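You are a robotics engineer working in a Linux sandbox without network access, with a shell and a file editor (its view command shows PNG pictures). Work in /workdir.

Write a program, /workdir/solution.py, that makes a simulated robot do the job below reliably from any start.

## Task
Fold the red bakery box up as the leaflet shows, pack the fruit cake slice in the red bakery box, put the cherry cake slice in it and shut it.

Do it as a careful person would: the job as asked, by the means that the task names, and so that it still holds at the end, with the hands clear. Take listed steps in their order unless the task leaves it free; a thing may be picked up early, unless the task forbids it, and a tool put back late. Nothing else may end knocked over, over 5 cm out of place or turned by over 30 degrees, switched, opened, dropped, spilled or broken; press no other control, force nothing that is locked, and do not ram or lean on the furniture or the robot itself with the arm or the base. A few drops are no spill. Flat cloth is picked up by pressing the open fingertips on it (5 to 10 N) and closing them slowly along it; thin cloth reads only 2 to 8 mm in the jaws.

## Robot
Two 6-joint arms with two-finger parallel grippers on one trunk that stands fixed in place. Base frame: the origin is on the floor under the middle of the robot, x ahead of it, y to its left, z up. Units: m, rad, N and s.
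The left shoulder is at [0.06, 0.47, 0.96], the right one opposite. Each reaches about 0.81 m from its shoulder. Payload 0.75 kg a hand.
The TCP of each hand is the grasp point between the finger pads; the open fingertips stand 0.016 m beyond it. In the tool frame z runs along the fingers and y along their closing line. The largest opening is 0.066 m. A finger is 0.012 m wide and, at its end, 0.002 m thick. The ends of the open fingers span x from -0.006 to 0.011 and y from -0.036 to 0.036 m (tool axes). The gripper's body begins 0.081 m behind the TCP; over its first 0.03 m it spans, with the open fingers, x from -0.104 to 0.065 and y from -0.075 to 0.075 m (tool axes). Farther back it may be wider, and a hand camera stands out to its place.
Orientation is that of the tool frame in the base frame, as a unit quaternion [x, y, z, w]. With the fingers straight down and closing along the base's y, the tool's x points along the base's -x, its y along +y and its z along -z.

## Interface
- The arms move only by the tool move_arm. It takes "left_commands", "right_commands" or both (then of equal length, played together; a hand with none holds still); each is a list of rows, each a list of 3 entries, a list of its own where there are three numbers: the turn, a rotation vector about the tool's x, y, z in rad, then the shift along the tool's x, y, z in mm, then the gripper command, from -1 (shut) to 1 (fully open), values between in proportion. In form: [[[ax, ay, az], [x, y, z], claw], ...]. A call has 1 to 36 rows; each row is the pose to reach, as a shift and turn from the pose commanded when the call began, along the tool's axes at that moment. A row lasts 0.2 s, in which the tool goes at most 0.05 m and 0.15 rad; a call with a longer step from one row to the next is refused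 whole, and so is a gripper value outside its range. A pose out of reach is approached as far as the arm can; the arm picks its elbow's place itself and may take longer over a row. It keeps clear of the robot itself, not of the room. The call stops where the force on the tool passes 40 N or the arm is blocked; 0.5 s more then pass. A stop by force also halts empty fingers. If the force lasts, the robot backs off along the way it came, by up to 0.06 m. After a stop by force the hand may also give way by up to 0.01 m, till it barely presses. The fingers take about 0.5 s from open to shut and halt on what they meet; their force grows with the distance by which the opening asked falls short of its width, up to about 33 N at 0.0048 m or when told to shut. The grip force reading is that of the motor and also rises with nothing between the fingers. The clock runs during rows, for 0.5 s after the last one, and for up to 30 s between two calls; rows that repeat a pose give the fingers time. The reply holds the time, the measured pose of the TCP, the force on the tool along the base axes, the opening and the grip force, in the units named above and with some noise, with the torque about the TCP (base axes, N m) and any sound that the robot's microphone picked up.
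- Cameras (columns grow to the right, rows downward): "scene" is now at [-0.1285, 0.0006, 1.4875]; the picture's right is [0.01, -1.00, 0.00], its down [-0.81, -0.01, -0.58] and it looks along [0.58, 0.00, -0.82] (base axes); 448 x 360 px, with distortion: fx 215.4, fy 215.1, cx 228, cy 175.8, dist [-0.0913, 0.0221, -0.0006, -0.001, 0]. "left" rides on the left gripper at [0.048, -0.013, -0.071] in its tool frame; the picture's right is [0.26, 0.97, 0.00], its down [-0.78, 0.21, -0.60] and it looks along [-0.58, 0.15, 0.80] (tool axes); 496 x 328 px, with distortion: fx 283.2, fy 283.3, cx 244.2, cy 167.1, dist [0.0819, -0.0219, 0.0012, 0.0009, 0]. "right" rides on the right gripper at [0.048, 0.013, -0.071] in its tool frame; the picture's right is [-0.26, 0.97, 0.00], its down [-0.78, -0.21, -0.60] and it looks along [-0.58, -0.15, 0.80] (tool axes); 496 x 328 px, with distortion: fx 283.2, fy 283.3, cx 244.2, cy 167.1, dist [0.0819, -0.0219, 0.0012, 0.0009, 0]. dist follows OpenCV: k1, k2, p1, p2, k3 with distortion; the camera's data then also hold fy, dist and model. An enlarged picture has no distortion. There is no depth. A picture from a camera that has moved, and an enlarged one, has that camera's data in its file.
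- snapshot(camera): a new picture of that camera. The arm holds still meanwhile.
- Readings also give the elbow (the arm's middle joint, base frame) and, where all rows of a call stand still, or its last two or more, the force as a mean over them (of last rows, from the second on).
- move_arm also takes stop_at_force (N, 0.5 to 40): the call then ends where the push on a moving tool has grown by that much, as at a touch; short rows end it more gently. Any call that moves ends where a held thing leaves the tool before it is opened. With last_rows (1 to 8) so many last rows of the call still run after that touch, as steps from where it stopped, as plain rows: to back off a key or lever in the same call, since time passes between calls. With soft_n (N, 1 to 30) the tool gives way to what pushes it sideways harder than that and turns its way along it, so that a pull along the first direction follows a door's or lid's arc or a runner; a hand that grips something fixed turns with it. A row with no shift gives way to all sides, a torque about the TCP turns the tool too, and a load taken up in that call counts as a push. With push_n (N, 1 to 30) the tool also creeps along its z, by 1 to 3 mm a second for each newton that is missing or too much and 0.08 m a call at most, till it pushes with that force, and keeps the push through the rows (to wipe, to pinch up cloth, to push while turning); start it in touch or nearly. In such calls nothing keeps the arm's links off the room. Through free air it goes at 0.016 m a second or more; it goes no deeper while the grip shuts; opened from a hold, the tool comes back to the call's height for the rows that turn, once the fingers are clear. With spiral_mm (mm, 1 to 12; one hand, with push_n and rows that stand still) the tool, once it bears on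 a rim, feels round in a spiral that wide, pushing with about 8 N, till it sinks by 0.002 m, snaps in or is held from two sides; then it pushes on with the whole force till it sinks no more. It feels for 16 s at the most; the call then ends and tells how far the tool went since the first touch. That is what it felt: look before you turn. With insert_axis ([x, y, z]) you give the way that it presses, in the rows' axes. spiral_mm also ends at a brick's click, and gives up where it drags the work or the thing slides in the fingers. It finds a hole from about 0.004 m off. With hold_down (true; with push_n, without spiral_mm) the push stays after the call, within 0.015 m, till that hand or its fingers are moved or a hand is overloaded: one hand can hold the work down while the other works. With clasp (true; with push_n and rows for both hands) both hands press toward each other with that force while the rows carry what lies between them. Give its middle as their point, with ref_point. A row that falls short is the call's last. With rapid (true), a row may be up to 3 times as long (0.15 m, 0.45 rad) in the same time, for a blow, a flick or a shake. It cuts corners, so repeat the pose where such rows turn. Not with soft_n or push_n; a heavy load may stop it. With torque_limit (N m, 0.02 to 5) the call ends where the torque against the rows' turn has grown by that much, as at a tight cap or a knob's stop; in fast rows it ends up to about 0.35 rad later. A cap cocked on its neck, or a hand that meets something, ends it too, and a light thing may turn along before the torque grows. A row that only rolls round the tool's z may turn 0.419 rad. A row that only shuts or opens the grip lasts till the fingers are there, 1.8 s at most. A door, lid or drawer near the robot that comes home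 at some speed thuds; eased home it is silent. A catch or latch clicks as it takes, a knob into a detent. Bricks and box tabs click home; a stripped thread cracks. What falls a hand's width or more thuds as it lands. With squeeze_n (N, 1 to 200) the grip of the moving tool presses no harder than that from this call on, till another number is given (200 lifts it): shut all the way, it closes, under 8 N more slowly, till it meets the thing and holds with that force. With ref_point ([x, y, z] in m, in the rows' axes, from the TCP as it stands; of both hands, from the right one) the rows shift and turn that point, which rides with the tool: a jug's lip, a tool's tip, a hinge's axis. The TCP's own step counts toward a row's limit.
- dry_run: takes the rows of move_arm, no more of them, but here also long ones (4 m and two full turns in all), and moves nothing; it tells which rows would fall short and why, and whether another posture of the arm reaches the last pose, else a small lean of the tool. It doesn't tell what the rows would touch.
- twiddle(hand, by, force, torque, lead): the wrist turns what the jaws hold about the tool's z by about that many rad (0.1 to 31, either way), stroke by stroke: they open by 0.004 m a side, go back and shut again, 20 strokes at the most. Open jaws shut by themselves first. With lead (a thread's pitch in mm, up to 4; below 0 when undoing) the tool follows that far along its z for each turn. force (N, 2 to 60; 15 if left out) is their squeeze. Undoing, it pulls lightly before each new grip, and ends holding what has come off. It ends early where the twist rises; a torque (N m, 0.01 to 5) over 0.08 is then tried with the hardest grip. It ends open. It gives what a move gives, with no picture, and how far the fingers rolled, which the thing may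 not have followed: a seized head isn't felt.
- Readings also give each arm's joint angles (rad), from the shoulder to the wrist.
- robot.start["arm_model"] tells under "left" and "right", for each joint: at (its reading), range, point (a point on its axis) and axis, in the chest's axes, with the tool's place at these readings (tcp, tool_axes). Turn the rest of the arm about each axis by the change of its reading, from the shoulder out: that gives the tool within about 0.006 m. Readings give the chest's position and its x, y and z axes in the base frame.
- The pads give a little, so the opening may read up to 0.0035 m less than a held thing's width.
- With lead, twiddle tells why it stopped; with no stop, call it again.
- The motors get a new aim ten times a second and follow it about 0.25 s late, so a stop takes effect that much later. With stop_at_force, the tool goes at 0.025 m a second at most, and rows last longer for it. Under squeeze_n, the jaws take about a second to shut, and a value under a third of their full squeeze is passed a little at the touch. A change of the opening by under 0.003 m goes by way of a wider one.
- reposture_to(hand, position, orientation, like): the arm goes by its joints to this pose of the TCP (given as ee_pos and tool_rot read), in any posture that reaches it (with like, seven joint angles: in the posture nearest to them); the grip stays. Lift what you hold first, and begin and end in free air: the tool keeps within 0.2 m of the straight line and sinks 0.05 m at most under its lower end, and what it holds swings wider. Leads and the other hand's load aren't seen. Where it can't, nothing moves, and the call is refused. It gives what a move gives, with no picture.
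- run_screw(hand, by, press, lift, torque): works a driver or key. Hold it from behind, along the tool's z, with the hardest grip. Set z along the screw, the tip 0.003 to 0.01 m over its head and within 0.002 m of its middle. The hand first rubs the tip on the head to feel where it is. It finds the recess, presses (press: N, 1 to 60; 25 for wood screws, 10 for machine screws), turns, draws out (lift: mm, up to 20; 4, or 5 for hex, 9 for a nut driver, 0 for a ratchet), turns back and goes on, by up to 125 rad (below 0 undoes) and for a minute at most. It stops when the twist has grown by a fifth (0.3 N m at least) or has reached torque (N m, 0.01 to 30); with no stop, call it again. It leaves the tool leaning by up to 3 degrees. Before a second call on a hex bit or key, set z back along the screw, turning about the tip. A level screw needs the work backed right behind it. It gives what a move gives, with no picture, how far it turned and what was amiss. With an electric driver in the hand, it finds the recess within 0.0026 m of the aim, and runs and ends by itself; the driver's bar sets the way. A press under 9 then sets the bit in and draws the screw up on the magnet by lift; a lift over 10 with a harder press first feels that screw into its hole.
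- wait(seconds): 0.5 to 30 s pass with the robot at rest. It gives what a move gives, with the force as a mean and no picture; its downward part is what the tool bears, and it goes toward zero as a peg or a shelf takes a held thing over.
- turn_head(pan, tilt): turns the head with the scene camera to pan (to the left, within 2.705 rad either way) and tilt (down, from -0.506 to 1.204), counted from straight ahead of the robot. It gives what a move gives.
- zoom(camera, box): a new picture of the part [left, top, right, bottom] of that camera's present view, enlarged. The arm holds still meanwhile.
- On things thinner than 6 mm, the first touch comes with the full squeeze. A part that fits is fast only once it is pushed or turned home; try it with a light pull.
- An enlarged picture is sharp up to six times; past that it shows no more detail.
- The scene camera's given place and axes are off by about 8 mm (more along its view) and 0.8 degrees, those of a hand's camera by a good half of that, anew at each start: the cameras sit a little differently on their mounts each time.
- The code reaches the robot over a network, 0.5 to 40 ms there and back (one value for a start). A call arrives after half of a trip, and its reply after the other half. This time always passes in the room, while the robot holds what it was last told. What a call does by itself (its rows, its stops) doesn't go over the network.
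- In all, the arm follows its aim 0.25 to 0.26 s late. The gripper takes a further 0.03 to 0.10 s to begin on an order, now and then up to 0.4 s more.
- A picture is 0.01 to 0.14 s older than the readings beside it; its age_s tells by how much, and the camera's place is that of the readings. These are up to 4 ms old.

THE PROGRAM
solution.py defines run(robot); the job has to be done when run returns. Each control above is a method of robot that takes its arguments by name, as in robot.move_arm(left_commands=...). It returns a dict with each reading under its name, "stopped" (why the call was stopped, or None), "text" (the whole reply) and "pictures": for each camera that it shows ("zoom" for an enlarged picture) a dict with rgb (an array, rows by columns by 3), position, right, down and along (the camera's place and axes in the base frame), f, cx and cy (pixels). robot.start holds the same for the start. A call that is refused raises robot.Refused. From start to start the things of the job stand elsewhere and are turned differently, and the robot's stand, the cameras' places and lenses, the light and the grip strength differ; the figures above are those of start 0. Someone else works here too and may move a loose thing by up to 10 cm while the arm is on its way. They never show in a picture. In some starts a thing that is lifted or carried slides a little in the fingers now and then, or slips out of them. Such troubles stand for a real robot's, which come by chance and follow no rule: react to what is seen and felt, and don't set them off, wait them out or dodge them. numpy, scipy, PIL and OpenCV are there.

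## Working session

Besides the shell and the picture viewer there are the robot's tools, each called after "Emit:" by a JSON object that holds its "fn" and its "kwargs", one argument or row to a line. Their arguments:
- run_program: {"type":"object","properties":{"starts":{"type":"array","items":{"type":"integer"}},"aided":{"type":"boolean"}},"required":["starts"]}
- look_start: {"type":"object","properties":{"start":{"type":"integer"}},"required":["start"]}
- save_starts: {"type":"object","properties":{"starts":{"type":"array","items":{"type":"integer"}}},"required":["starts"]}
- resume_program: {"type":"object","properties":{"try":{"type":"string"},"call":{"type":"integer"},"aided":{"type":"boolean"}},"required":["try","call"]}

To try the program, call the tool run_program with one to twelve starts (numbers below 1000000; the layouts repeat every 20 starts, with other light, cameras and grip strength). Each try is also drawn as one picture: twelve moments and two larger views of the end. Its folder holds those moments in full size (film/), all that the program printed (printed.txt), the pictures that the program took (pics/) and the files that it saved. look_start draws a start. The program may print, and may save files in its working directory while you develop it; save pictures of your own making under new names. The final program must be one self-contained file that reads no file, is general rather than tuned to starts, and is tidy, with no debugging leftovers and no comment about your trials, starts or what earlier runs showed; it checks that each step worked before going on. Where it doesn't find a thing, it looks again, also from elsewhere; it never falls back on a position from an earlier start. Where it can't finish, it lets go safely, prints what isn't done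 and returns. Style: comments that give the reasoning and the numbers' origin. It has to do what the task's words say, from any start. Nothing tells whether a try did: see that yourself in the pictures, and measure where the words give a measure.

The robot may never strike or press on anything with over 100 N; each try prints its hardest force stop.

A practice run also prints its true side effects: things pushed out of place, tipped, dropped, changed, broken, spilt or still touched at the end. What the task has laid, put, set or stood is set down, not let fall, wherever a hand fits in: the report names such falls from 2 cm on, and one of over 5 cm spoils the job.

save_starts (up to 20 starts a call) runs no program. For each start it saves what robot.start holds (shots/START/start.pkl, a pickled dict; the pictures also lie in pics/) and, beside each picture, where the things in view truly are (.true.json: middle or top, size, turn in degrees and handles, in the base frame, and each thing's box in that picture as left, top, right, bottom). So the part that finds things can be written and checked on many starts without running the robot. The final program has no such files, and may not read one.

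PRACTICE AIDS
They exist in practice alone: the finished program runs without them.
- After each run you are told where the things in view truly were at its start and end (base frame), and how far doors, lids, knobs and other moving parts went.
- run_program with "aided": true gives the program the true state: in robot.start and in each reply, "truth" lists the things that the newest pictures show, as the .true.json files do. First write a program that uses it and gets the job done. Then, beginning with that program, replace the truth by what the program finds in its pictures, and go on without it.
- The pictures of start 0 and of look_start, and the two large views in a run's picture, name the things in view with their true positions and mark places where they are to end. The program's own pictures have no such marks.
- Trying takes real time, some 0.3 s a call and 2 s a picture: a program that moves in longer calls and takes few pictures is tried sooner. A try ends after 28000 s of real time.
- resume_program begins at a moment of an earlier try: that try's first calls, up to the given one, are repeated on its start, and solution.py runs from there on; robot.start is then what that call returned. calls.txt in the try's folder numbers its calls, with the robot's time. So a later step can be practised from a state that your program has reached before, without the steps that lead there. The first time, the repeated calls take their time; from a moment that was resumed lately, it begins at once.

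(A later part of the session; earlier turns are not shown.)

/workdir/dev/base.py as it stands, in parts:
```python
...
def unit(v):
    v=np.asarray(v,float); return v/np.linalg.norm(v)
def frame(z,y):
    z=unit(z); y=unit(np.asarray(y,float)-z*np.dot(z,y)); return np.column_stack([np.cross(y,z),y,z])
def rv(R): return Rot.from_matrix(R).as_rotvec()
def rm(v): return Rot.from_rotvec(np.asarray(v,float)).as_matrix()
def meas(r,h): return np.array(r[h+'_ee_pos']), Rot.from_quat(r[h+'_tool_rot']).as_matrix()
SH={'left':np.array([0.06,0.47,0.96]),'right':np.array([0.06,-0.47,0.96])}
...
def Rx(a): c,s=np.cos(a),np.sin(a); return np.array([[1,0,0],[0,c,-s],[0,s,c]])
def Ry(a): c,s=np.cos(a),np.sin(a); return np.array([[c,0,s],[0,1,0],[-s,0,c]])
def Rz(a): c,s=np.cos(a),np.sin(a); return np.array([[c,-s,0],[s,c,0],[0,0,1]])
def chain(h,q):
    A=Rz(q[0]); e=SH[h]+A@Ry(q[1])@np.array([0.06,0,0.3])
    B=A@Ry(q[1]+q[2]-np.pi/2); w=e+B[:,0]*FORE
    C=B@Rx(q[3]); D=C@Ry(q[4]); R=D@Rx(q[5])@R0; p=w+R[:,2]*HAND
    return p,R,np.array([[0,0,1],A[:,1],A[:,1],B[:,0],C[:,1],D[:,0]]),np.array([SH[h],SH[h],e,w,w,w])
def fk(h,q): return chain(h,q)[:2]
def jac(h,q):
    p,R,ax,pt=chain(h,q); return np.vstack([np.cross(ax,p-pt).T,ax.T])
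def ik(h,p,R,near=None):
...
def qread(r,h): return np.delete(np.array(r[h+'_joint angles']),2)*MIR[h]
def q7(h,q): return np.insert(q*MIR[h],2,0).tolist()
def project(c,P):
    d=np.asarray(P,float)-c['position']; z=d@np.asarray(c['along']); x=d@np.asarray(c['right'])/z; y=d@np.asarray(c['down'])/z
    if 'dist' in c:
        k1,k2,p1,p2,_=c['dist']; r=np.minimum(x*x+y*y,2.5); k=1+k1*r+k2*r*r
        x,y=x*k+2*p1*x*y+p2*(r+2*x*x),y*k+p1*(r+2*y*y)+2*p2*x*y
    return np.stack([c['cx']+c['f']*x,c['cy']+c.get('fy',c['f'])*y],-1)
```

View /workdir/pics/m.png

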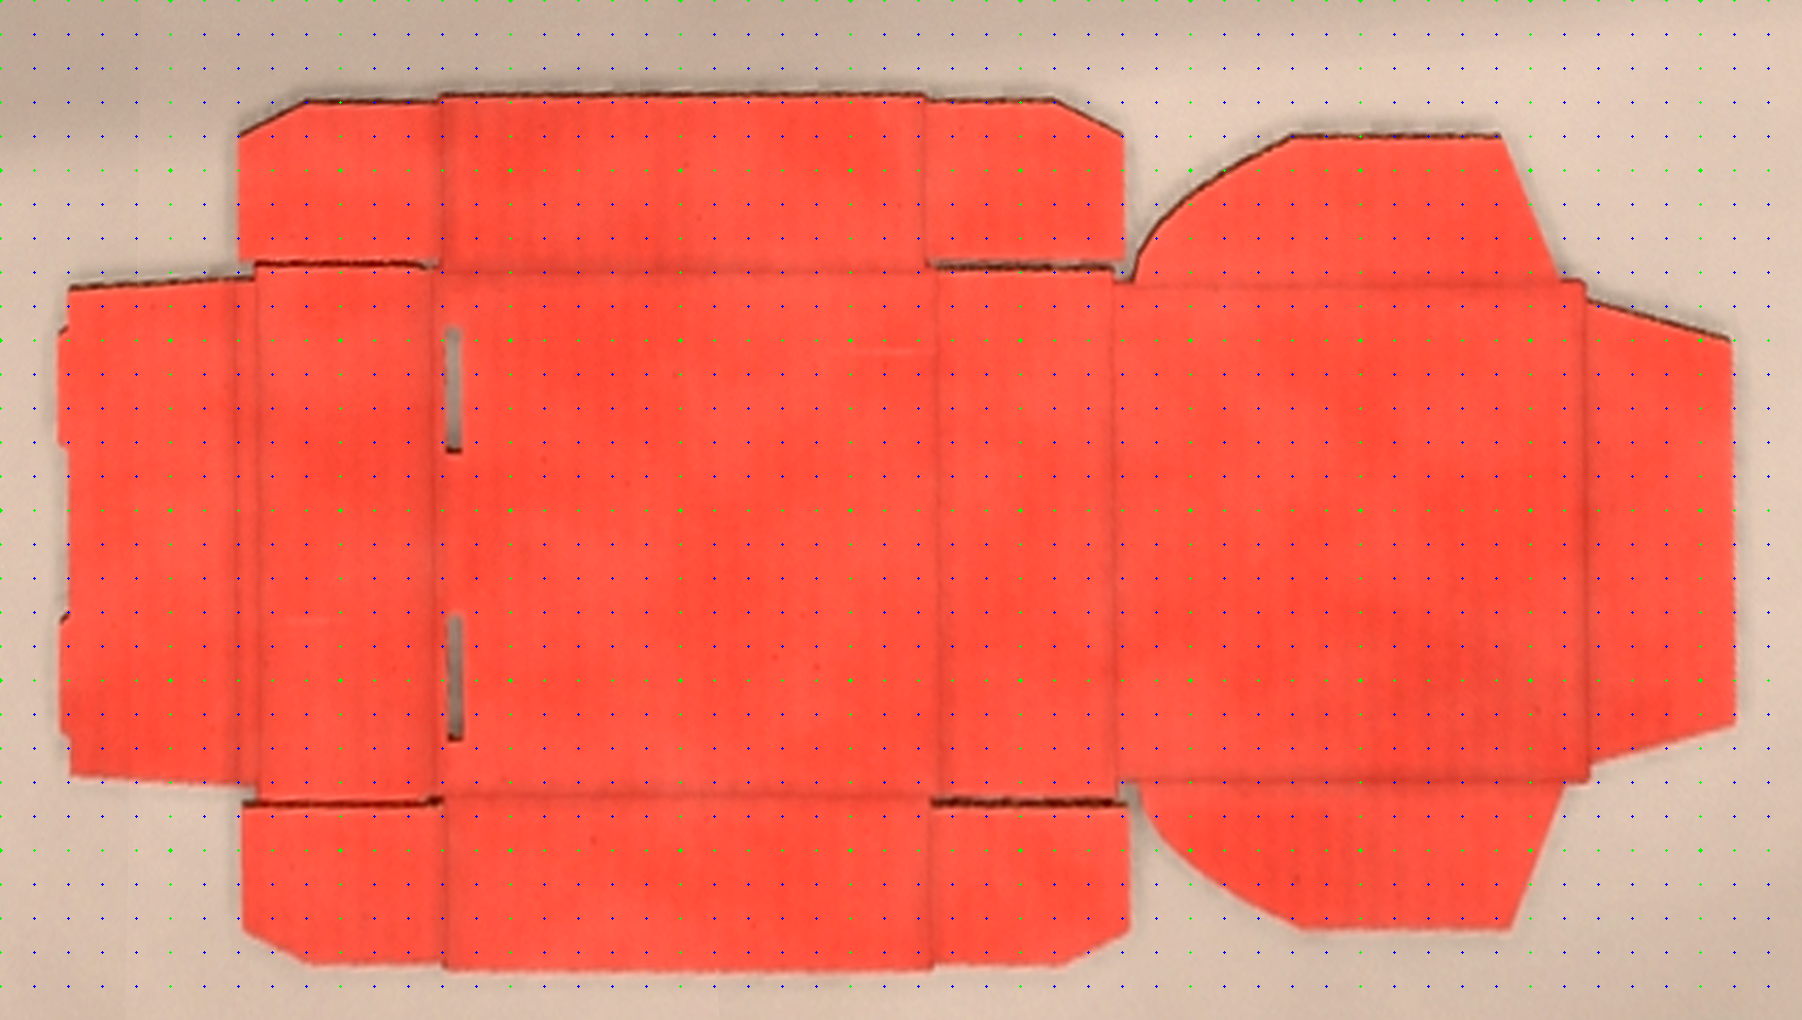

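```bash
cd /workdir; cat > dev/model.py <<'E'
TABLE=0.74; CARD=3.0
def _mirror(p): return [(-x,y) for x,y in p]
def _sym(p): return p+_mirror(p)[::-1]
_side=[(76.5,-70.7),(127.8,-70.7),(127.8,70.7),(76.5,70.7)]
_fear=[(80,-70.7),(80,-130.3),(116.5,-130.3),(126.3,-111.5),(126.3,-70.7)]
_bear=[(80,70.7),(80,129.3),(116.5,129.3),(126.3,110),(126.3,70.7)]
_wing=[(72,131.5),(80,133.7),(88,138.7),(96,146.7),(104,157),(116,178),(116,239.5),(72,257)]
# name: parent, hinge point, hinge axis, outline
PANELS={'base':(None,(0,0),(1,0),_sym([(76.5,-74),(76.5,74)])),
 'sideR':('base',(76.5,0),(0,-1),_side),'sideL':('base',(-76.5,0),(0,1),_mirror(_side)),
 'fearR':('sideR',(0,-70.7),(-1,0),_fear),'fearL':('sideL',(0,-70.7),(-1,0),_mirror(_fear)),
 'bearR':('sideR',(0,70.7),(1,0),_bear),'bearL':('sideL',(0,70.7),(1,0),_mirror(_bear)),
 'front':('base',(0,-74),(-1,0),_sym([(78,-74),(78,-125.2)])),
 'top':('front',(0,-125.2),(-1,0),_sym([(74.5,-125.2),(74.5,-132)])),
 'inner':('top',(0,-132),(-1,0),_sym([(74,-132),(71.3,-181.2)])),
 'back':('base',(0,74),(1,0),_sym([(77.5,74),(77.5,125.2)])),
 'lid':('back',(0,125.2),(1,0),_sym([(72.5,125.2),(72.5,263.2)])),
 'wingR':('lid',(72,0),(0,-1),_wing),'wingL':('lid',(-72,0),(0,1),_mirror(_wing)),
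 'flap':('lid',(0,263.2),(1,0),_sym([(68,263.2),(56.5,307)]))}
NAMES=list(PANELS); HINGES=NAMES[1:]
TRUE={'sideR':'right side','sideL':'left side','fearR':'right front ear','fearL':'left front ear','bearR':'right back ear','bearL':'left back ear','front':'front wall','top':'wall top','inner':'inner wall','back':'back wall','lid':'lid','wingR':'right lid wing','wingL':'left lid wing','flap':'lid flap'}
def panel_frames(ang):
    """flat coordinates (mm, z=0 mid card) -> box frame (mm, z=0 table)"""
    F={'base':(np.eye(3),np.array([0,0,CARD/2]))}
    for n in HINGES:
        par,pt,ax,_=PANELS[n]; R,t=F[par]; a=np.radians(ang.get(n,0)); Q=Rx(a*ax[0]) if ax[0] else Ry(a*ax[1]); o=np.array([*pt,0.])
        F[n]=(R@Q,t+R@(o-Q@o))
    return F
def _inside(poly,xy,margin=0.):
    p=np.array(poly,float); e=np.roll(p,-1,0)-p; n=np.c_[e[:,1],-e[:,0]]/np.linalg.norm(e,axis=1)[:,None]
    n*=np.sign(((p-p.mean(0))*n).sum(1))[:,None]
    return (xy@n.T-(p*n).sum(1)).max(-1)<margin
def _edge_samples(step=4.):
    S=[]
    for i,n in enumerate(NAMES):
        p=np.array(PANELS[n][3],float)
        for a,b in zip(p,np.roll(p,-1,0)):
            L=np.linalg.norm(b-a); t=(b-a)/L; o=np.array([t[1],-t[0]]); o*=np.sign(o@(a-p.mean(0)))
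            k=max(1,int(L/step))
            for s in (np.arange(k)+.5)/k:
                x=a+(b-a)*s
                if any(_inside(PANELS[m][3],x+o*.8,.01) for m in NAMES if m!=n): continue
                if n=='inner' and o[1]<-.9 and 24<abs(x[0])<61:
                    if not 27<abs(x[0])<58: continue
                    x=x+o*3
                if n=='base': continue
                S.append([i,*x,*o])
    for sx in (1,-1):
        for x in np.arange(27,59,4.): S+= [[0,sx*x,-66.2,0,-1],[0,sx*x,-70.2,0,1]]
        S+=[[0,sx*24,-68.2,sx,0],[0,sx*60.5,-68.2,-sx,0]]*2
    return np.array(S)
EDGES=_edge_samples()
def redness(rgb):
    f=cv2.GaussianBlur(rgb.astype(np.float32),(0,0),.7)
    return (f[...,0]-.5*(f[...,1]+f[...,2]))
def cam_in(c,R,t):
    """camera c seen from a frame (R,t in m), in mm"""
    d=dict(c); d['position']=R.T@(np.array(c['position'])-t)*1000
    for k in ('right','down','along'): d[k]=R.T@np.array(c[k])
    return d
def edge_points(ang,eye,rows=EDGES,side=None):
    F=panel_frames(ang); idx=rows[:,0].astype(int)
    R=np.array([F[n][0] for n in NAMES])[idx]; t=np.array([F[n][1] for n in NAMES])[idx]
    P=R[:,:,0]*rows[:,1:2]+R[:,:,1]*rows[:,2:3]+t; N=R[:,:,2]
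    facing=((eye-P)*N).sum(1)/np.linalg.norm(eye-P,axis=1)
    if side is None: side=np.sign(facing)
    return P+N*side[:,None]*CARD/2,R[:,:,0]*rows[:,3:4]+R[:,:,1]*rows[:,4:5],N,facing
def hidden(ang,eye,P,own,margin=1.):
    F=panel_frames(ang); out=np.zeros(len(P),bool)
    for i,n in enumerate(NAMES):
        R,t=F[n]; e=R.T@(eye-t); q=(P-t)@R; s=e[2]/(e[2]-q[:,2]+1e-9)
        out|=(own!=i)&(s>0)&(q[:,2]*np.sign(e[2])<0)&_inside(PANELS[n][3],e[:2]+(q[:,:2]-e[:2])*s[:,None],margin)
    return out
def moved(c,d,about):
    """camera turned by d[3:] (rad) about a point and shifted by d[:3]"""
    Q=rm(d[3:]); o=dict(c); o['position']=about+Q@(c['position']-about)+d[:3]
    for k in ('right','down','along'): o[k]=Q@c[k]
    return o
def draw(c,ang,rgb=None,sc=2):
    im=cv2.resize(c['rgb'] if rgb is None else rgb,None,fx=sc,fy=sc,interpolation=cv2.INTER_CUBIC)
    P,O,N,f=edge_points(ang,c['position']); v=~hidden(ang,c['position'],P,EDGES[:,0])&((P-c['position'])@c['along']>20)
    for u in (project(c,P[v])+.5)*sc-.5:
        if np.abs(u).max()<5000: cv2.circle(im,(int(round(u[0])),int(round(u[1]))),1,(0,255,0),-1)
    return im
def find_edges(c,ang,red,bad,reach):
    eye=c['position']; P,O,N,facing=edge_points(ang,eye)
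    ok=(np.abs(facing)>.15)&((P-eye)@c['along']>25)&~hidden(ang,eye,P,EDGES[:,0])
    u=project(c,P); T=np.cross(N,O); t=project(c,P+T*.5)-u; n=np.c_[t[:,1],-t[:,0]]; n/=np.linalg.norm(n,axis=1)[:,None]+1e-9
    n*=np.sign((n*(project(c,P+O*.5)-u)).sum(1))[:,None]
    H,W=red.shape; ok&=(u[:,0]>2)&(u[:,0]<W-3)&(u[:,1]>2)&(u[:,1]<H-3)
    i=np.flatnonzero(ok)
    if len(i)==0: return i,u[i],n[i],facing[i]
    s=np.arange(-reach-2,reach+2.01,.5); g=(u[i,None]+n[i,None]*s[None,:,None]).astype(np.float32)
    prof=cv2.remap(red,g[...,0],g[...,1],cv2.INTER_LINEAR,borderMode=cv2.BORDER_REPLICATE); b=cv2.remap(bad,g[...,0],g[...,1],cv2.INTER_NEAREST,borderValue=1)
    lvl=np.percentile(prof.max(1),70)
    drop=(prof[:,:-6]-prof[:,6:])/(prof[:,:-6]+.25*lvl); drop[(b[:,:-6]+b[:,6:])>0]=0; s=s[3:-3]
    drop=np.where(prof[:,:-6]>.3*lvl,drop,0)
    k=np.argmax(np.minimum(drop,.6)*(1-.4*np.abs(s)/reach),1); r=np.arange(len(i))
    grad=(prof[:,2:-4]-prof[:,4:-2]); w=np.maximum(grad,0)**2*(np.abs(np.arange(len(s))-k[:,None])<=4)
    at=(w*s).sum(1)/(w.sum(1)+1e-6); good=drop[r,k]>.25
    return i[good],(u[i]+n[i]*at[:,None])[good],n[i][good],np.sign(facing[i][good])
def finger_mask(rgb):
    f=cv2.GaussianBlur(rgb.astype(np.float32),(0,0),1); m=((f.max(2)<.5*np.percentile(f.max(2),85))&(f[...,0]<1.5*f[...,1]+8)).astype(np.uint8)
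    m=cv2.morphologyEx(m,cv2.MORPH_OPEN,np.ones((7,7),np.uint8))
    return cv2.dilate(m,np.ones((9,9),np.uint8))
def fit(c,ang,about,prior,free={},reaches=(30,20,12,8,5,3,3)):
    red=redness(c['rgb']); bad=finger_mask(c['rgb']); names=list(free); x=np.zeros(6+len(names)); sig=np.r_[prior,[free[n] for n in names]]
    st=lambda x:(moved(c,x[:6],about),{**ang,**{n:ang.get(n,0)+x[6+j] for j,n in enumerate(names)}})
    eps=np.r_[[.05]*3,[2e-4]*3,[.05]*len(names)]
    for reach in reaches:
        cc,a=st(x); i,uv,n,side=find_edges(cc,a,red,bad,reach)
        if len(i)<8: return cc,a,x,None
        def res(x):
            cc,a=st(x); return ((project(cc,edge_points(a,cc['position'],EDGES[i],side)[0])-uv)*n).sum(1)
        r=res(x); J=np.column_stack([(res(x+np.eye(len(x))[j]*eps[j])-r)/eps[j] for j in range(len(x))]); d=np.zeros(len(x))
        for k in range(8):
            e=r+J@d; sc=max(.7,reach/3*.8**k); w=1/(1+(e/sc)**2)**2/(2*sc)**2
            A=J.T@(J*w[:,None])+np.diag(sig**-2.); d=-np.linalg.solve(A,J.T@(w*r)+x/sig**2)
        x=x+d
    e=res(x); cc,a=st(x)
    return cc,a,x,dict(n=len(i),inl=int((np.abs(e)<1.5).sum()),rms=float(np.sqrt(np.median(e**2))),sd=np.sqrt(np.diag(np.linalg.inv(A))),i=i,e=e)
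E
cat > /tmp/t.py <<'E'
exec(open('/workdir/dev/base.py').read()); exec(open('/workdir/dev/model.py').read())
np.set_printoptions(precision=1)
log=pickle.load(open('runs/006_start4/log.pkl','rb'))
Rb=Rz(np.radians(-5.1)); tb=np.array([.422,-.005,.74]); ims=[]
for h,r,c,t in log:
    cb=cam_in(c,Rb,tb); ab=Rb.T@((meas(r,h)[0] if r else tb)-tb)*1000
    t0=time.time(); cc,a,x,info=fit(cb,{},ab,np.array([10,10,10,.06,.06,.06]))
    if info is None or info['inl']<30: continue
    s=''
    if r: R=meas(r,h)[1]; s=f"tool {R.T@Rb@x[:3]} {np.degrees(R.T@Rb@x[3:])} q {qread(r,h)}"
    print(h,Rb@x[:3],np.degrees(Rb@x[3:]),info['inl'],info['n'],round(info['rms'],2),s,round(time.time()-t0,2))
    ims.append(cv2.resize(draw(cc,a),(600,400),interpolation=cv2.INTER_AREA))
ims=ims[::2]
while len(ims)%3: ims.append(ims[0]*0)
cv2.imwrite('pics/m.png',np.vstack([np.hstack(ims[i:i+3]) for i in range(0,len(ims),3)])[...,::-1])
E
python3 /tmp/t.py
```

```text
left [3.6 1.8 4.1] [ 4.1  0.3 -2.6] 225 228 0.18 tool [-0.9  3.5 -4.4] [-3.7  2.5  1.8] q [-0.6  0.4  1.4 -0.   1.6 -0. ] 0.05
left [3.1 3.5 3.1] [ 3.9  2.5 -3.1] 181 188 0.29 tool [ 3.4  3.2 -3.2] [2.1 4.2 3. ] q [-0.5  0.4  1.7 -0.   1.1  1. ] 0.05
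left [7.2 4.9 1.9] [ 4.9  0.5 -3.5] 92 94 0.08 tool [-8.3  2.6 -2. ] [-4.9 -1.1  3.4] q [-0.8  0.4  1.7  0.   1.1 -1.1] 0.05
left [ 6.6  5.5 -0.8] [ 4.2 -0.1 -2.3] 279 281 0.21 tool [0.1 8.6 0.8] [-2.8  3.3  2.2] q [-0.9  0.4  1.5 -0.   1.4  0. ] 0.06
left [ 3.4  3.2 -1.3] [ 4.6  0.2 -3.7] 144 145 0.13 tool [0.8 4.6 1.2] [-1.5  3.8  4.3] q [-0.9  0.4  1.8 -0.   0.6  0.1] 0.05
left [-5.8 -7.8 -4. ] [ 0.9  0.6 -5.8] 192 205 0.12 tool [-4.5 -8.3  4.8] [ 3.2 -0.4  4.9] q [-0.8  0.4  2.1 -1.3  0.1  1.9] 0.05
left [-3.7 -1.1 -7.2] [ 2.1  0.6 -5.4] 134 140 0.12 tool [ 6.2 -0.7  5.3] [1.  2.9 5. ] q [-0.9  0.4  2.1 -0.9  0.   0.4] 0.05
right [-3.   0.5  3.9] [ 1.7  0.2 -1. ] 275 275 0.15 tool [ 2.1  2.5 -3.7] [-1.4 -1.1  0.9] q [0.8 0.5 1.3 0.  1.5 0. ] 0.05
right [-3.8  1.2  3.3] [ 1.5  0.1 -0.7] 173 174 0.14 tool [ 3.6  1.6 -3.3] [-1.5 -0.1  0.7] q [0.9 0.6 1.4 0.  1.2 0.8] 0.05
right [-1.7  0.   4.4] [ 1.7  0.2 -1.3] 337 355 0.24 tool [-0.   1.8 -4.4] [-0.2 -1.8  1.3] q [ 0.7  0.6  1.4 -0.   1.2 -0.9] 0.05
right [-2.5  1.   3. ] [ 1.9  0.3 -0.7] 245 246 0.15 tool [ 0.9  2.6 -3. ] [-1.4 -1.3  0.6] q [ 0.9  0.5  1.2 -0.   1.5  0. ] 0.05
right [-1.9 -0.6  4.1] [ 1.5  0.1 -1.4] 197 198 0.14 tool [ 0.6  1.1 -4.3] [-0.6 -1.2  1.6] q [ 0.8  0.5  1.8  0.   0.6 -0.1] 0.05
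right [-1.1 -2.4  4.4] [ 1.4  0.1 -1.1] 167 171 0.12 tool [-0.5 -0.5 -5.1] [-0.7 -0.8  1.4] q [ 0.9  0.4  2.1 -0.3  0.   0.8] 0.05
right [ 0.2 -7.1  3.5] [ 0.3 -0.2 -2. ] 255 264 0.16 tool [ 4.6 -2.7 -5.9] [1.1 0.1 1.7] q [ 0.8  0.4  2.1  1.2  0.1 -1.8] 0.05
scene [-4.2 -1.3 -3.6] [-0.6  0.1 -0.4] 260 260 0.13  0.05
scene [-5.5 -0.8 -1.8] [-0.5  0.2 -0.4] 362 362 0.24  0.05
scene [-6.5 -1.  -0.5] [-0.4  0.3 -0.3] 277 277 0.26  0.05
```

View /workdir/pics/m.png

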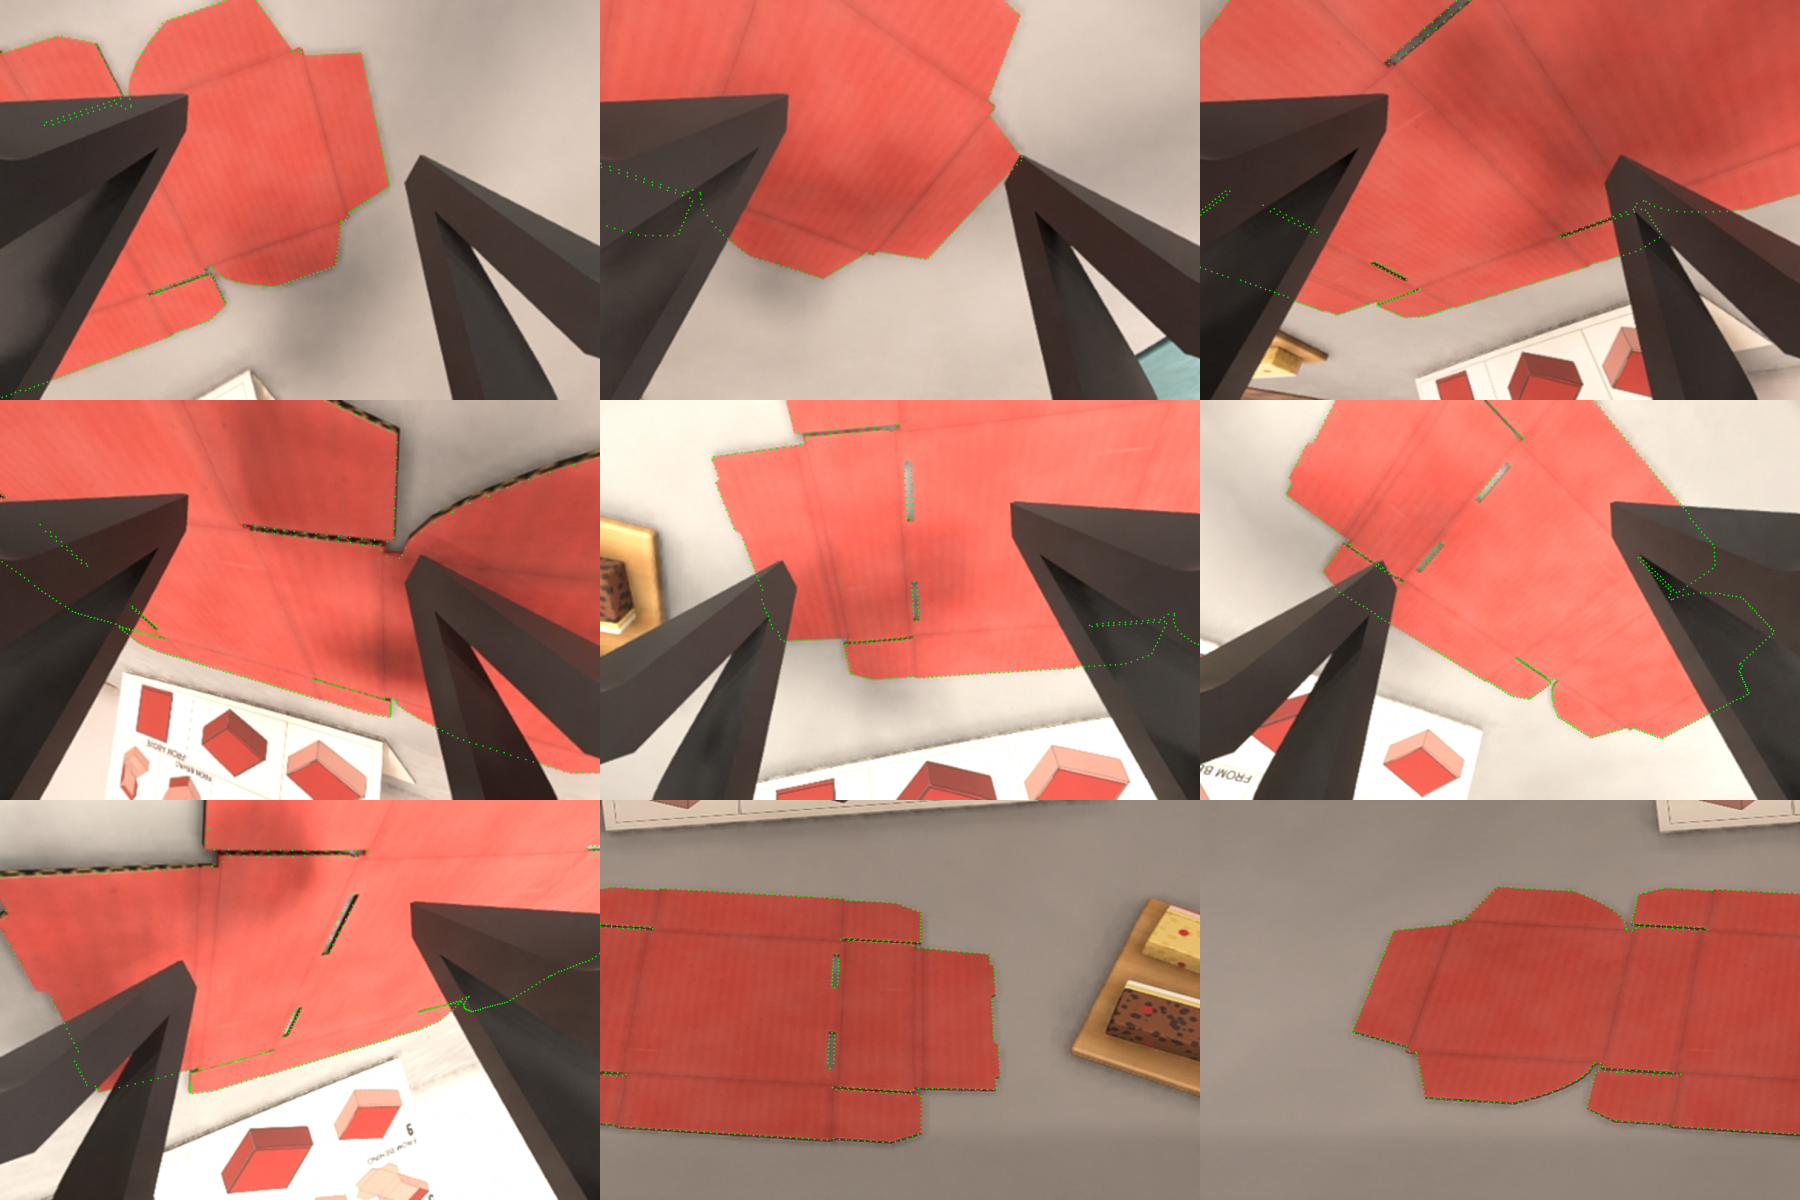

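```bash
cd /workdir; cat dev/base.py > solution.py; cat >> solution.py <<'E'
def run(robot):
    rng=np.random.default_rng(2); log=[]; pics=[]; press=[]; views=[]
    cmd={}
    def rand(h):
        while True:
            p=np.array([rng.uniform(.3,.55),rng.uniform(.12,.4)*(1 if h=='left' else -1),rng.uniform(.83,.9)])
            if h=='left' and p[0]>0.46: continue
            o=unit((p-SH[h])*[1,1,0]); R=rm(np.r_[rng.normal(0,.35,2),0])@frame([o[0]*.4,o[1]*.4,-1],[-o[1],o[0],0])@Rz(rng.uniform(-1.7,1.7))
            q=ik(h,p,R)
            if q is not None and q[2]>0.5 and abs(q[3])<1.5 and .3<q[4]<2 and R[2,2]<-0.6: return p,R
    def repo(h,p,R):
        cmd[h]=(np.array(p),R)
        return robot.reposture_to(hand=h,position=list(p),orientation=Rot.from_matrix(R).as_quat().tolist(),like=q7(h,ik(h,np.array(p),R)))
    def go(t,n,g=1):
        kw={}
        for h in t:
            p0,Rr=cmd[h]; p,R=t[h]
            kw[h+'_commands']=[[(rv(Rr.T@R)*(i+1)/n).tolist(),(Rr.T@(p-p0)*1000*(i+1)/n).tolist(),g] for i in range(n)]
            cmd[h]=t[h]
        r=robot.move_arm(**kw); return (dict(cmd),{k:v for k,v in r.items() if k not in('pictures','truth')})
    for h in SH: repo(h,*rand(h))
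    for k in range(14):
        t={h:rand(h) for h in SH}; go(t,24); q={h:ik(h,*t[h]) for h in SH}
        d=np.array([.02,.04,-.04,.03,.03,.03])*rng.choice([-1,1],6)
        go({h:fk(h,q[h]-d) for h in SH},3)
        log.append((np.sign(d),go({h:fk(h,q[h]+d*.3) for h in SH},4)))
        go({h:fk(h,q[h]+d) for h in SH},3)
        log.append((-np.sign(d),go({h:fk(h,q[h]-d*.3) for h in SH},4)))
    repo('right',[.35,-.45,.95],frame([0,0,-1],[0,1,0]))
    repo('left',[.42,.47,.82],frame([0,0,-1],[0,1,0])@Ry(-.5))
    for g in (1,.5,0,-.4,-.7,-1):
        c,r=go({'left':cmd['left']},2,g); pics.append((r,robot.snapshot(camera='left')['pictures']['left']))
    repo('left',[.45,.40,.78],frame([0,0,-1],[0,1,0]))
    for z in list(np.arange(.776,.715,-.004))+list(np.arange(.72,.78,.004)):
        press.append(go({'left':(np.array([.45,.40,z]),cmd['left'][1])},1,-1))
        if press[-1][1]['stopped']: break
    go({'left':(np.array([.45,.40,.9]),cmd['left'][1])},6,1)
    for k in range(16):
        while True:
            az=rng.uniform(-1.3,-.3); a=np.array([np.cos(az),np.sin(az),0]); tilt=rng.uniform(-.3,.7); z=a*np.sin(tilt)+[0,0,-np.cos(tilt)]
            R=rm(np.r_[rng.normal(0,.3,2),0])@frame(z,[-a[1],a[0],0])@Rz(rng.uniform(-2,2)); p=np.array([rng.uniform(.33,.5),rng.uniform(-.05,.3),rng.uniform(.81,.88)])
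            q=ik('left',p,R); ax=R@[-.4,0,.92]; hit=p+ax*(.74-p[2])/ax[2]
            if q is not None and q[2]>.5 and abs(q[3])<1.7 and .2<q[4]<2.1 and abs(q[5])<2.9 and ax[2]<-.6 and abs(hit[0]-.43)<.08 and -.1<hit[1]<.25: break
        try: r=repo('left',p,R); views.append(('left',r,robot.snapshot(camera='left')['pictures']['left'],None))
        except robot.Refused as e: pass
    pickle.dump((log,pics,press,views),open('log.pkl','wb'))
E
```

```text
(no output)
```

Emit:
{"fn": "run_program", "kwargs": {
  "starts": [4]
}}

```text
start 4: the program ran to its end; ended at 198 s after 129 calls; force stops 1, the hardest at 40 N; side effects: none; picture: runs/007_start4/film.png
truly, at the start (base frame, m): red bakery box middle [0.422, -0.005, 0.741], turned -5.0 degrees; fruit cake slice middle [0.386, -0.314, 0.76], turned -114.0 degrees; red bakery box inside top [0.422, -0.003, 0.743], turned -5.0 degrees; cherry cake slice middle [0.466, -0.356, 0.76], turned -121.0 degrees; serving board middle [0.426, -0.335, 0.745], turned -117.0 degrees; red bakery box left back ear middle [0.329, 0.103, 0.741], turned to 0.0 degrees (shut 90.0, open 0.0); red bakery box left side middle [0.32, 0.004, 0.741], turned to -0.0 degrees (shut 90.0, open 0.0); red bakery box inner wall middle [0.408, -0.161, 0.741], turned to 0.0 degrees (shut 90.0, open 0.0); red bakery box back wall middle [0.431, 0.094, 0.741], turned to -0.0 degrees (shut 90.0, open 0.0); red bakery box wall top middle [0.411, -0.133, 0.741], turned to -0.0 degrees (shut 90.0, open 0.0); red bakery box left lid wing middle [0.349, 0.2, 0.741], turned to 0.0 degrees (shut 90.0, open 0.0); red bakery box left front ear middle [0.312, -0.096, 0.741], turned to -0.0 degrees (shut 90.0, open 0.0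); red bakery box front wall middle [0.413, -0.104, 0.741], turned to -0.0 degrees (shut 90.0, open 0.0); red bakery box lid middle [0.439, 0.189, 0.741], turned to 0.0 degrees (shut 90.0, open 0.0); red bakery box right front ear middle [0.515, -0.114, 0.741], turned to -0.0 degrees (shut 90.0, open 0.0); red bakery box right back ear middle [0.533, 0.085, 0.741], turned to 0.0 degrees (shut 90.0, open 0.0)
truly, at the end (base frame, m): red bakery box middle [0.422, -0.005, 0.741], turned -5.0 degrees; fruit cake slice middle [0.386, -0.314, 0.76], turned -114.0 degrees; red bakery box inside top [0.422, -0.003, 0.743], turned -5.0 degrees; cherry cake slice middle [0.466, -0.356, 0.76], turned -121.0 degrees; red bakery box left side middle [0.32, 0.004, 0.741], turned to -0.0 degrees (shut 90.0, open 0.0); red bakery box back wall middle [0.431, 0.094, 0.741], turned to -0.0 degrees (shut 90.0, open 0.0); red bakery box left back ear middle [0.329, 0.103, 0.741], turned to 0.0 degrees (shut 90.0, open 0.0); red bakery box front wall middle [0.413, -0.104, 0.741], turned to -0.0 degrees (shut 90.0, open 0.0); red bakery box left front ear middle [0.312, -0.096, 0.741], turned to -0.0 degrees (shut 90.0, open 0.0); red bakery box right side middle [0.524, -0.014, 0.741], turned to -0.0 degrees (shut 90.0, open 0.0); red bakery box wall top middle [0.411, -0.133, 0.741], turned to -0.0 degrees (shut 90.0, open 0.0); red bakery box right back ear middle [0.533, 0.085, 0.741], turned to 0.0 degrees (shut 90.0, open 0.0); red bakery box inner wall middle [0.408, -0.161, 0.741], turned to 0.0 degrees (shut 90.0, open 0.0); red bakery box lid middle [0.439, 0.189, 0.741], turned to 0.0 degrees (shut 90.0, open 0.0); red bakery box left lid wing middle [0.349, 0.2, 0.741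], turned to 0.0 degrees (shut 90.0, open 0.0); red bakery box right front ear middle [0.515, -0.114, 0.741], turned to -0.0 degrees (shut 90.0, open 0.0)
truly, parts that move: red bakery box left back ear turns from 90 (shut) to 0 (open) degrees: 0 at the start, 0 to 0 on the way, 0 at the end; red bakery box left side turns from 90 (shut) to 0 (open) degrees: -0 at the start, -0 to -0 on the way, -0 at the end; red bakery box inner wall turns from 90 (shut) to 0 (open) degrees: 0 at the start, 0 to 0 on the way, 0 at the end; red bakery box back wall turns from 90 (shut) to 0 (open) degrees: -0 at the start, -0 to -0 on the way, -0 at the end; red bakery box wall top turns from 90 (shut) to 0 (open) degrees: -0 at the start, -0 to -0 on the way, -0 at the end; red bakery box left lid wing turns from 90 (shut) to 0 (open) degrees: 0 at the start, 0 to 0 on the way, 0 at the end; red bakery box left front ear turns from 90 (shut) to 0 (open) degrees: -0 at the start, -0 to -0 on the way, -0 at the end; red bakery box front wall turns from 90 (shut) to 0 (open) degrees: -0 at the start, -0 to -0 on the way, -0 at the end
```

```bash
cd /workdir; cat > /tmp/t.py <<'E'
exec(open('/workdir/dev/base.py').read()); exec(open('/workdir/dev/model.py').read())
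np.set_printoptions(precision=1)
log,pics,press,views=pickle.load(open('runs/007_start4/log.pkl','rb'))
def grav(h,q):
    p,R,ax,pt=chain(h,q); e,w=pt[2],pt[3]
    ms=[(0.8,(SH[h]+e)/2,2),(0.6,(e+w)/2,3),(1.1,w+R[:,2]*.06-R[:,0]*.02,6)]
    return np.array([sum(-m*9.81*np.cross(ax[j],c-pt[j])[2] for m,c,n in ms if j<n) for j in range(6)])
for h in SH:
    E=np.array([(qread(r,h)+ik(h,*meas(r,h),near=qread(r,h)))/2-ik(h,*c[h],near=qread(r,h)) for s,(c,r) in log]); S=np.array([s for s,_ in log]); Q=np.array([qread(r,h) for s,(c,r) in log]); G=np.array([grav(h,q) for q in Q])
    for j in range(6):
        A=np.c_[-S[:,j],np.ones(len(S)),G[:,j],-S[:,j]*np.abs(G[:,j])]; x=np.linalg.lstsq(A,E[:,j],rcond=1e-6)[0]; print(h,j,x*1000,'res',round(np.std(A@x-E[:,j])*1000,1),'G',G[:,j].min().round(1),G[:,j].max().round(1))
for c,r in press: print(c['left'][0][2].round(3),(meas(r,'left')[0]-[.45,.4,.756])*1000,r['left_ft_force'],(qread(r,'left')-ik('left',*c['left']))*1000,r['stopped'])
print(press[-1][1]['text'][-400:])
Rb=Rz(np.radians(-5.1)); tb=np.array([.422,-.005,.74])
views+=[v for v in pickle.load(open('runs/006_start4/log.pkl','rb')) if v[0]=='left']
D=[]
for h,r,c,t in views:
    cb=cam_in(c,Rb,tb); ab=Rb.T@(meas(r,h)[0]-tb)*1000
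    cc,a,x,info=fit(cb,{},ab,np.array([10,10,10,.06,.06,.06]))
    if info is None or info['inl']<80 or info['inl']<.85*info['n']: continue
    D.append((qread(r,h),np.r_[Rb@x[:3],Rb@x[3:]*100]))
def feats(q,mode):
    J=jac('left',q)*np.array([1000]*3+[100]*3)[:,None]; R=fk('left',q)[1]; Z=np.zeros((3,3)); I=np.eye(3)
    F=[J/100,np.block([[R,Z],[Z,R*.1]])]
    if 'g' in mode: F.append((J*grav('left',q))[:,1:5]/300)
    if 'b' in mode: F.append(np.block([[I,Z],[Z,I]]))
    return np.hstack(F)
for mode in ['','g','b','gb']:
    A=np.vstack([feats(q,mode) for q,e in D]); y=np.concatenate([e for q,e in D]); x=np.linalg.solve(A.T@A+np.eye(A.shape[1])*.03,A.T@y)
    print(mode,len(D),x,'res',(A@x-y).reshape(-1,6).std(0))
ims=[p['rgb'] for r,p in pics]; print([r['left_grip_width'] for r,p in pics])
cv2.imwrite('pics/m.png',np.vstack([np.hstack(ims[i:i+3]) for i in range(0,len(ims),3)])[...,::-1])
E
python3 /tmp/t.py
```

```text
left 0 [ 2.7 -0.   0.   0. ] res 2.0 G 0.0 0.0
left 1 [7.6 1.7 3.2 1.8] res 1.9 G 2.9 7.8
left 2 [-3.   5.3 -0.5  3.4] res 1.7 G 2.5 3.7
left 3 [ 1.3 -0.  10.3  4.7] res 3.6 G -0.3 0.3
left 4 [ 7.2 -0.3  8.6 -9.7] res 2.6 G -0.4 0.4
left 5 [  2.6   0.  -17.1  -9.5] res 4.2 G -0.1 0.1
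right 0 [ 2.1 -1.   0.   0. ] res 1.8 G 0.0 0.0
right 1 [8.6 2.1 2.8 1.5] res 2.4 G 3.6 9.6
right 2 [14.1  0.8  0.9 -1.6] res 2.5 G 2.5 4.0
right 3 [ 1.9 -2.1 18.8  5.4] res 4.1 G -0.3 0.5
right 4 [ 3.9  2.5  3.2 -3.9] res 2.7 G -0.4 0.3
right 5 [-0.8  0.  13.2 56.6] res 5.4 G -0.1 0.1
0.776 [-6.3  2.3 16. ] [-11.3, 2.8, 5.1] [ 2.6  4.3 10.7 -0.   3.4  2.6] None
0.772 [-5.5  2.3 12.9] [-10.2, 2.8, 4.1] [ 2.6  3.5 10.1 -0.   3.8  2.6] None
0.768 [-5.2  2.   8.8] [-7.6, 1.9, 6.0] [ 2.6  3.6  8.7 -0.   3.1  2.6] None
0.764 [-4.9  2.   5.4] [-7.9, 1.5, 5.3] [ 2.6  2.7  8.5 -0.   5.3  2.6] None
0.76 [-5.   1.8  1.2] [-8.7, 1.4, 5.2] [ 2.6  3.6  8.4 -0.   4.4  2.6] None
0.756 [-4.7  1.8 -0.3] [-13.5, 3.1, 11.5] [ 2.6 -1.5  6.5 -0.   9.5  2.6] None
0.752 [-4.5  1.8 -0.7] [-10.5, 2.7, 20.9] [ 2.6 -9.8  6.8 -0.  17.4  2.6] None
0.748 [-4.4  1.7 -1.3] [-13.9, 2.9, 29.0] [  2.6 -20.1   7.2  -0.   27.3   2.6] None
0.744 [-4.5  3.7 -0.1] [-2.2, 1.9, 2.2] [  8.6 -32.5   7.9  -2.   41.    8.6] stopped in row 1 (left hand): the force on the tool passed its limit at 40 N (the readings are from after the stop); the commanded pose is now the measured one
ft joints allow a turn about the tool's z of: [3.142, -2.793]
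chest position: [-0.0003, -0.0, 0.9599]
chest axes: [[1.0, -0.0001, 0.0], [0.0001, 1.0, 0.0], [0.0, 0.0, 1.0]]
head pan, tilt: [-0.38, 0.714]
stops so far: 1, the hardest at 40 N
stopped in row 1 (left hand): the force on the tool passed its limit at 40 N (the readings are from after the stop); the commanded pose is now the measured one
 21 [ 0.3  3.2 -3.7  3.8  5.6  4.5 -2.3 -1.1 -5.  -7.4  1.   0.4] res [1.5 2.9 1.9 0.7 1.2 0.5]
g 21 [  0.3   3.9  -1.5   3.9   5.7   4.4  -1.1  -1.   -5.5  -7.5   3.9   0.4  -0.1  -2.2 -18.6  -0.3] res [1.2 2.2 1.6 1.  1.1 0.7]
b 21 [-0.7  1.4  0.2  3.4  5.3  2.  -1.1 -1.2 -5.   3.3 -7.   0.2 12.4 -4.3  2.   1.5 -2.  -1.4] res [1.1 1.3 1.5 0.4 0.7 0.5]
gb 21 [-0.7  1.5  0.7  3.4  5.6  1.9 -0.8 -1.1 -5.4  3.2 -5.9  0.2  0.  -0.8 -4.  -3.3 11.6 -3.8  1.5  1.5 -1.9 -1.6] res [1.  1.2 1.4 0.5 0.8 0.5]
[0.0657, 0.0501, 0.033, 0.0198, 0.0101, 0.0]
```

View /workdir/pics/m.png

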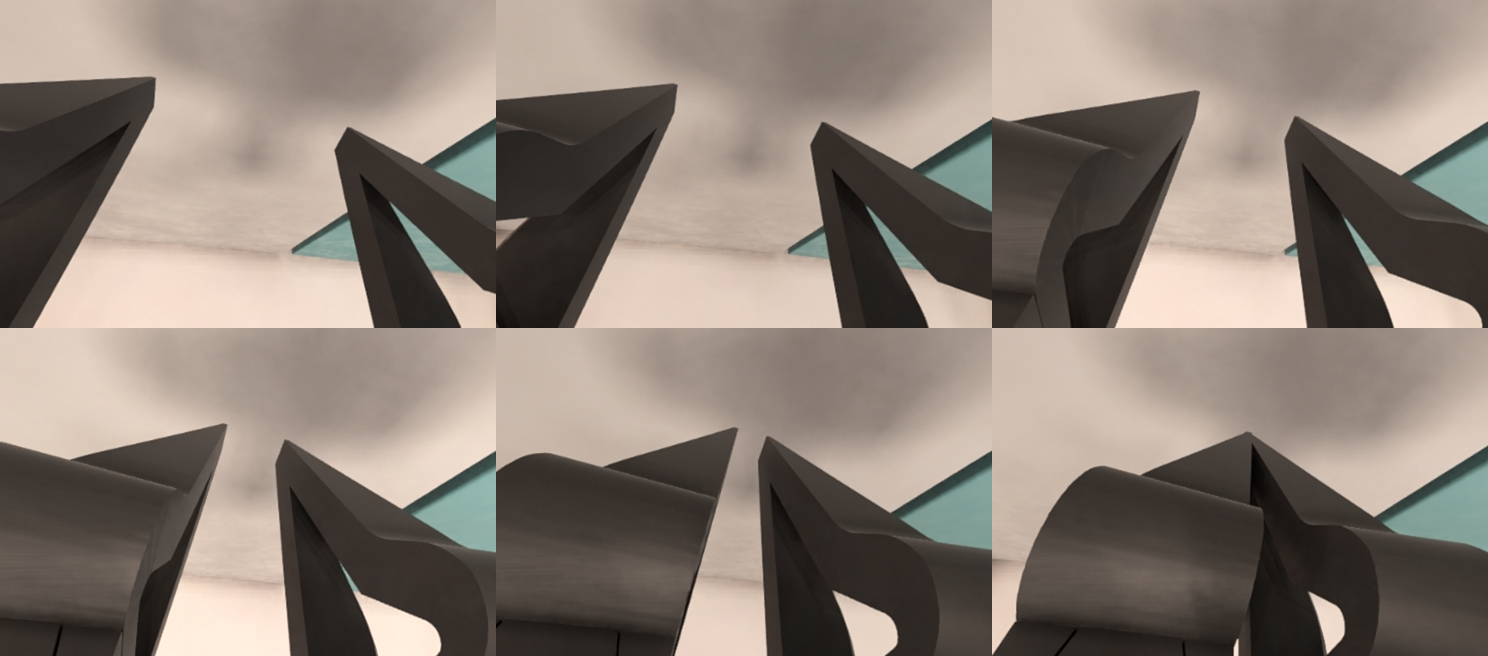

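```bash
cd /workdir; cat > /tmp/f.py <<'E'
exec(open('/workdir/dev/base.py').read()); exec(open('/workdir/dev/model.py').read())
from scipy.optimize import least_squares
np.set_printoptions(precision=2)
log,pics,press,views=pickle.load(open('runs/007_start4/log.pkl','rb'))
V=[]
for r,c in pics[:5]:
    p,R=meas(r,'left'); V.append((0,cam_in(c,R,p),r['left_grip_width']*1000))
k=1
for i in range(20):
    s=pickle.load(open(f'shots/{i}/start.pkl','rb'))
    for h in SH:
        p,R=meas(s,h); V.append((k,cam_in(s['pictures'][h],R,p),s[h+'_grip_width']*1000)); k+=1
print(np.array([v[1]['position'] for v in V[:9]]))
def segs(m,w):
    xa,xb,zt,y0,t,sxa,sxb,syi,syo=m; P=[];D=[];O=[]
    for s in (1,-1):
        y=w/2+y0
        for u in np.linspace(2,30,12):
            P.append([xa+sxa*u,s*(y+t+syo*u),zt-u]); D.append([sxa,s*syo,-1]); O.append([1,0,.3])
            P.append([xb-sxb*u,s*(y+syi*u),zt-u]); D.append([-sxb,s*syi,-1]); O.append([0,-s,0])
        for u in np.linspace(.2,.8,6): P.append([xb+(xa-xb)*u,s*y,zt]); D.append([1,0,0]); O.append([0,-s,0])
    return np.array(P),np.array(D),np.array(O)
def measure(c,m,w,reach):
    P,D,O=segs(m,w); u=project(c,P); t=project(c,P+D*.3)-u; n=np.c_[t[:,1],-t[:,0]]; n/=np.linalg.norm(n,axis=1)[:,None]; n*=np.sign((n*(project(c,P+O*.3)-u)).sum(1))[:,None]
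    g=cv2.GaussianBlur(c['rgb'].astype(np.float32).max(2),(0,0),.7); s=np.arange(-reach,reach+.01,.5); q=(u[:,None]+n[:,None]*s[None,:,None]).astype(np.float32)
    pr=cv2.remap(g,q[...,0],q[...,1],cv2.INTER_LINEAR,borderMode=cv2.BORDER_REPLICATE); gr=pr[:,2:]-pr[:,:-2]; k=gr.argmax(1); s=s[1:-1]
    wt=np.maximum(gr,0)**2*(np.abs(np.arange(len(s))-k[:,None])<=3); at=(wt*s).sum(1)/(wt.sum(1)+1e-9)
    ok=(gr.max(1)>8)&(u[:,0]>5)&(u[:,0]<490)&(u[:,1]<322)
    return np.flatnonzero(ok),(u+n*at[:,None])[ok],n[ok]
m=np.array([6,-6,16,0,1,.28,.28,0,.3]); X=np.zeros((k,6)); sg=np.array([2.5,2.5,2.5,.005,.005,.005])
for reach in (35,25,15,8,4,3):
    M=[measure(moved(c,X[j],c['position']),m,w,reach) for j,c,w in V]
    def f(z):
        m=z[:9]; X=z[9:].reshape(-1,6)*sg; out=[]
        for (j,c,w),(i,uv,n) in zip(V,M):
            e=((project(moved(c,X[j],c['position']),segs(m,w)[0][i])-uv)*n).sum(1); s=reach/5; out.append(np.sign(e)*np.sqrt(np.log1p((e/s)**2))*s/.6*(2 if j==0 else 1))
        return np.r_[np.concatenate(out),z[9:],(m-[6,-6,16,0,1,.28,.28,0,.3])/[5,5,5,2,2,.2,.2,.1,.3]]
    z=np.r_[m,(X/sg).ravel()]; n0=len(f(z)); S=np.zeros((n0,len(z)),bool); S[:,:9]=1; o=0
    for (j,c,w),(i,uv,n) in zip(V,M): S[o:o+len(i),9+6*j:15+6*j]=1; o+=len(i)
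    S[o:o+6*k,9:]=np.eye(6*k)
    z=least_squares(f,z,jac_sparsity=S,max_nfev=15,x_scale=np.r_[[1]*5,[.03]*4,np.ones(6*k)]).x; m=z[:9]; X=z[9:].reshape(-1,6)*sg
    print(reach,m,np.median(np.abs(f(z)[:o])),X[0],X.mean(0),X.std(0)*[1,1,1,57,57,57])
print(X[7:11])
E
python3 /tmp/f.py
```

```text
[[ 47.88 -12.43 -71.22]
 [ 47.83 -12.43 -71.41]
 [ 47.54 -12.55 -71.21]
 [ 47.66 -12.5  -70.88]
 [ 47.72 -12.29 -70.98]
 [ 48.15 -12.82 -71.52]
 [ 47.47  13.15 -71.68]
 [ 47.95 -12.67 -71.5 ]
 [ 47.69  12.71 -71.7 ]]
35 [ 7.83 -1.97 16.57  0.33  2.73  0.22  0.38  0.1   0.37] 0.7245647215550112 [-2.14 -1.09  0.32  0.   -0.   -0.  ] [-0.07 -0.48 -0.01  0.    0.   -0.  ] [4.06 2.9  5.3  0.73 0.61 0.55]
25 [ 8.05 -1.85 16.5  -0.07  2.02  0.21  0.34  0.09  0.4 ] 0.2574044943895974 [-1.91 -1.23 -0.69  0.   -0.   -0.  ] [-0.04 -0.47 -0.    0.   -0.   -0.  ] [4.14 2.68 5.69 0.55 0.4  0.47]
15 [ 8.11 -1.82 16.38 -0.08  1.84  0.21  0.35  0.1   0.42] 0.1949855816217137 [-1.82 -1.31 -0.63  0.   -0.01 -0.  ] [-0.04 -0.56 -0.    0.   -0.   -0.  ] [4.15 2.72 5.75 0.48 0.33 0.44]
8 [ 8.13 -1.78 16.3  -0.08  1.85  0.21  0.35  0.1   0.42] 0.16368091896124048 [-1.83 -1.37 -0.7   0.   -0.01 -0.  ] [-0.04 -0.61 -0.    0.   -0.   -0.  ] [4.15 2.78 5.65 0.4  0.29 0.44]
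4 [ 8.16 -1.73 16.17 -0.08  1.84  0.21  0.35  0.1   0.42] 0.1561834081940769 [-1.87 -1.36 -0.88  0.   -0.   -0.  ] [-0.04 -0.59 -0.   -0.   -0.   -0.  ] [4.16 2.75 5.31 0.27 0.22 0.29]
3 [ 8.26 -1.63 15.88 -0.08  1.85  0.2   0.35  0.1   0.42] 0.1499344772976513 [-1.79 -1.36 -1.16  0.   -0.   -0.  ] [-0.04 -0.54  0.   -0.   -0.   -0.  ] [4.16 2.76 4.81 0.24 0.2  0.27]
[[-2.16 -2.28  5.07  0.    0.   -0.  ]
 [ 5.49  0.24 -4.63  0.    0.    0.01]
 [-1.76 -1.25 -0.89  0.   -0.   -0.  ]
 [ 0.5  -0.8  -1.97 -0.    0.    0.  ]]
```

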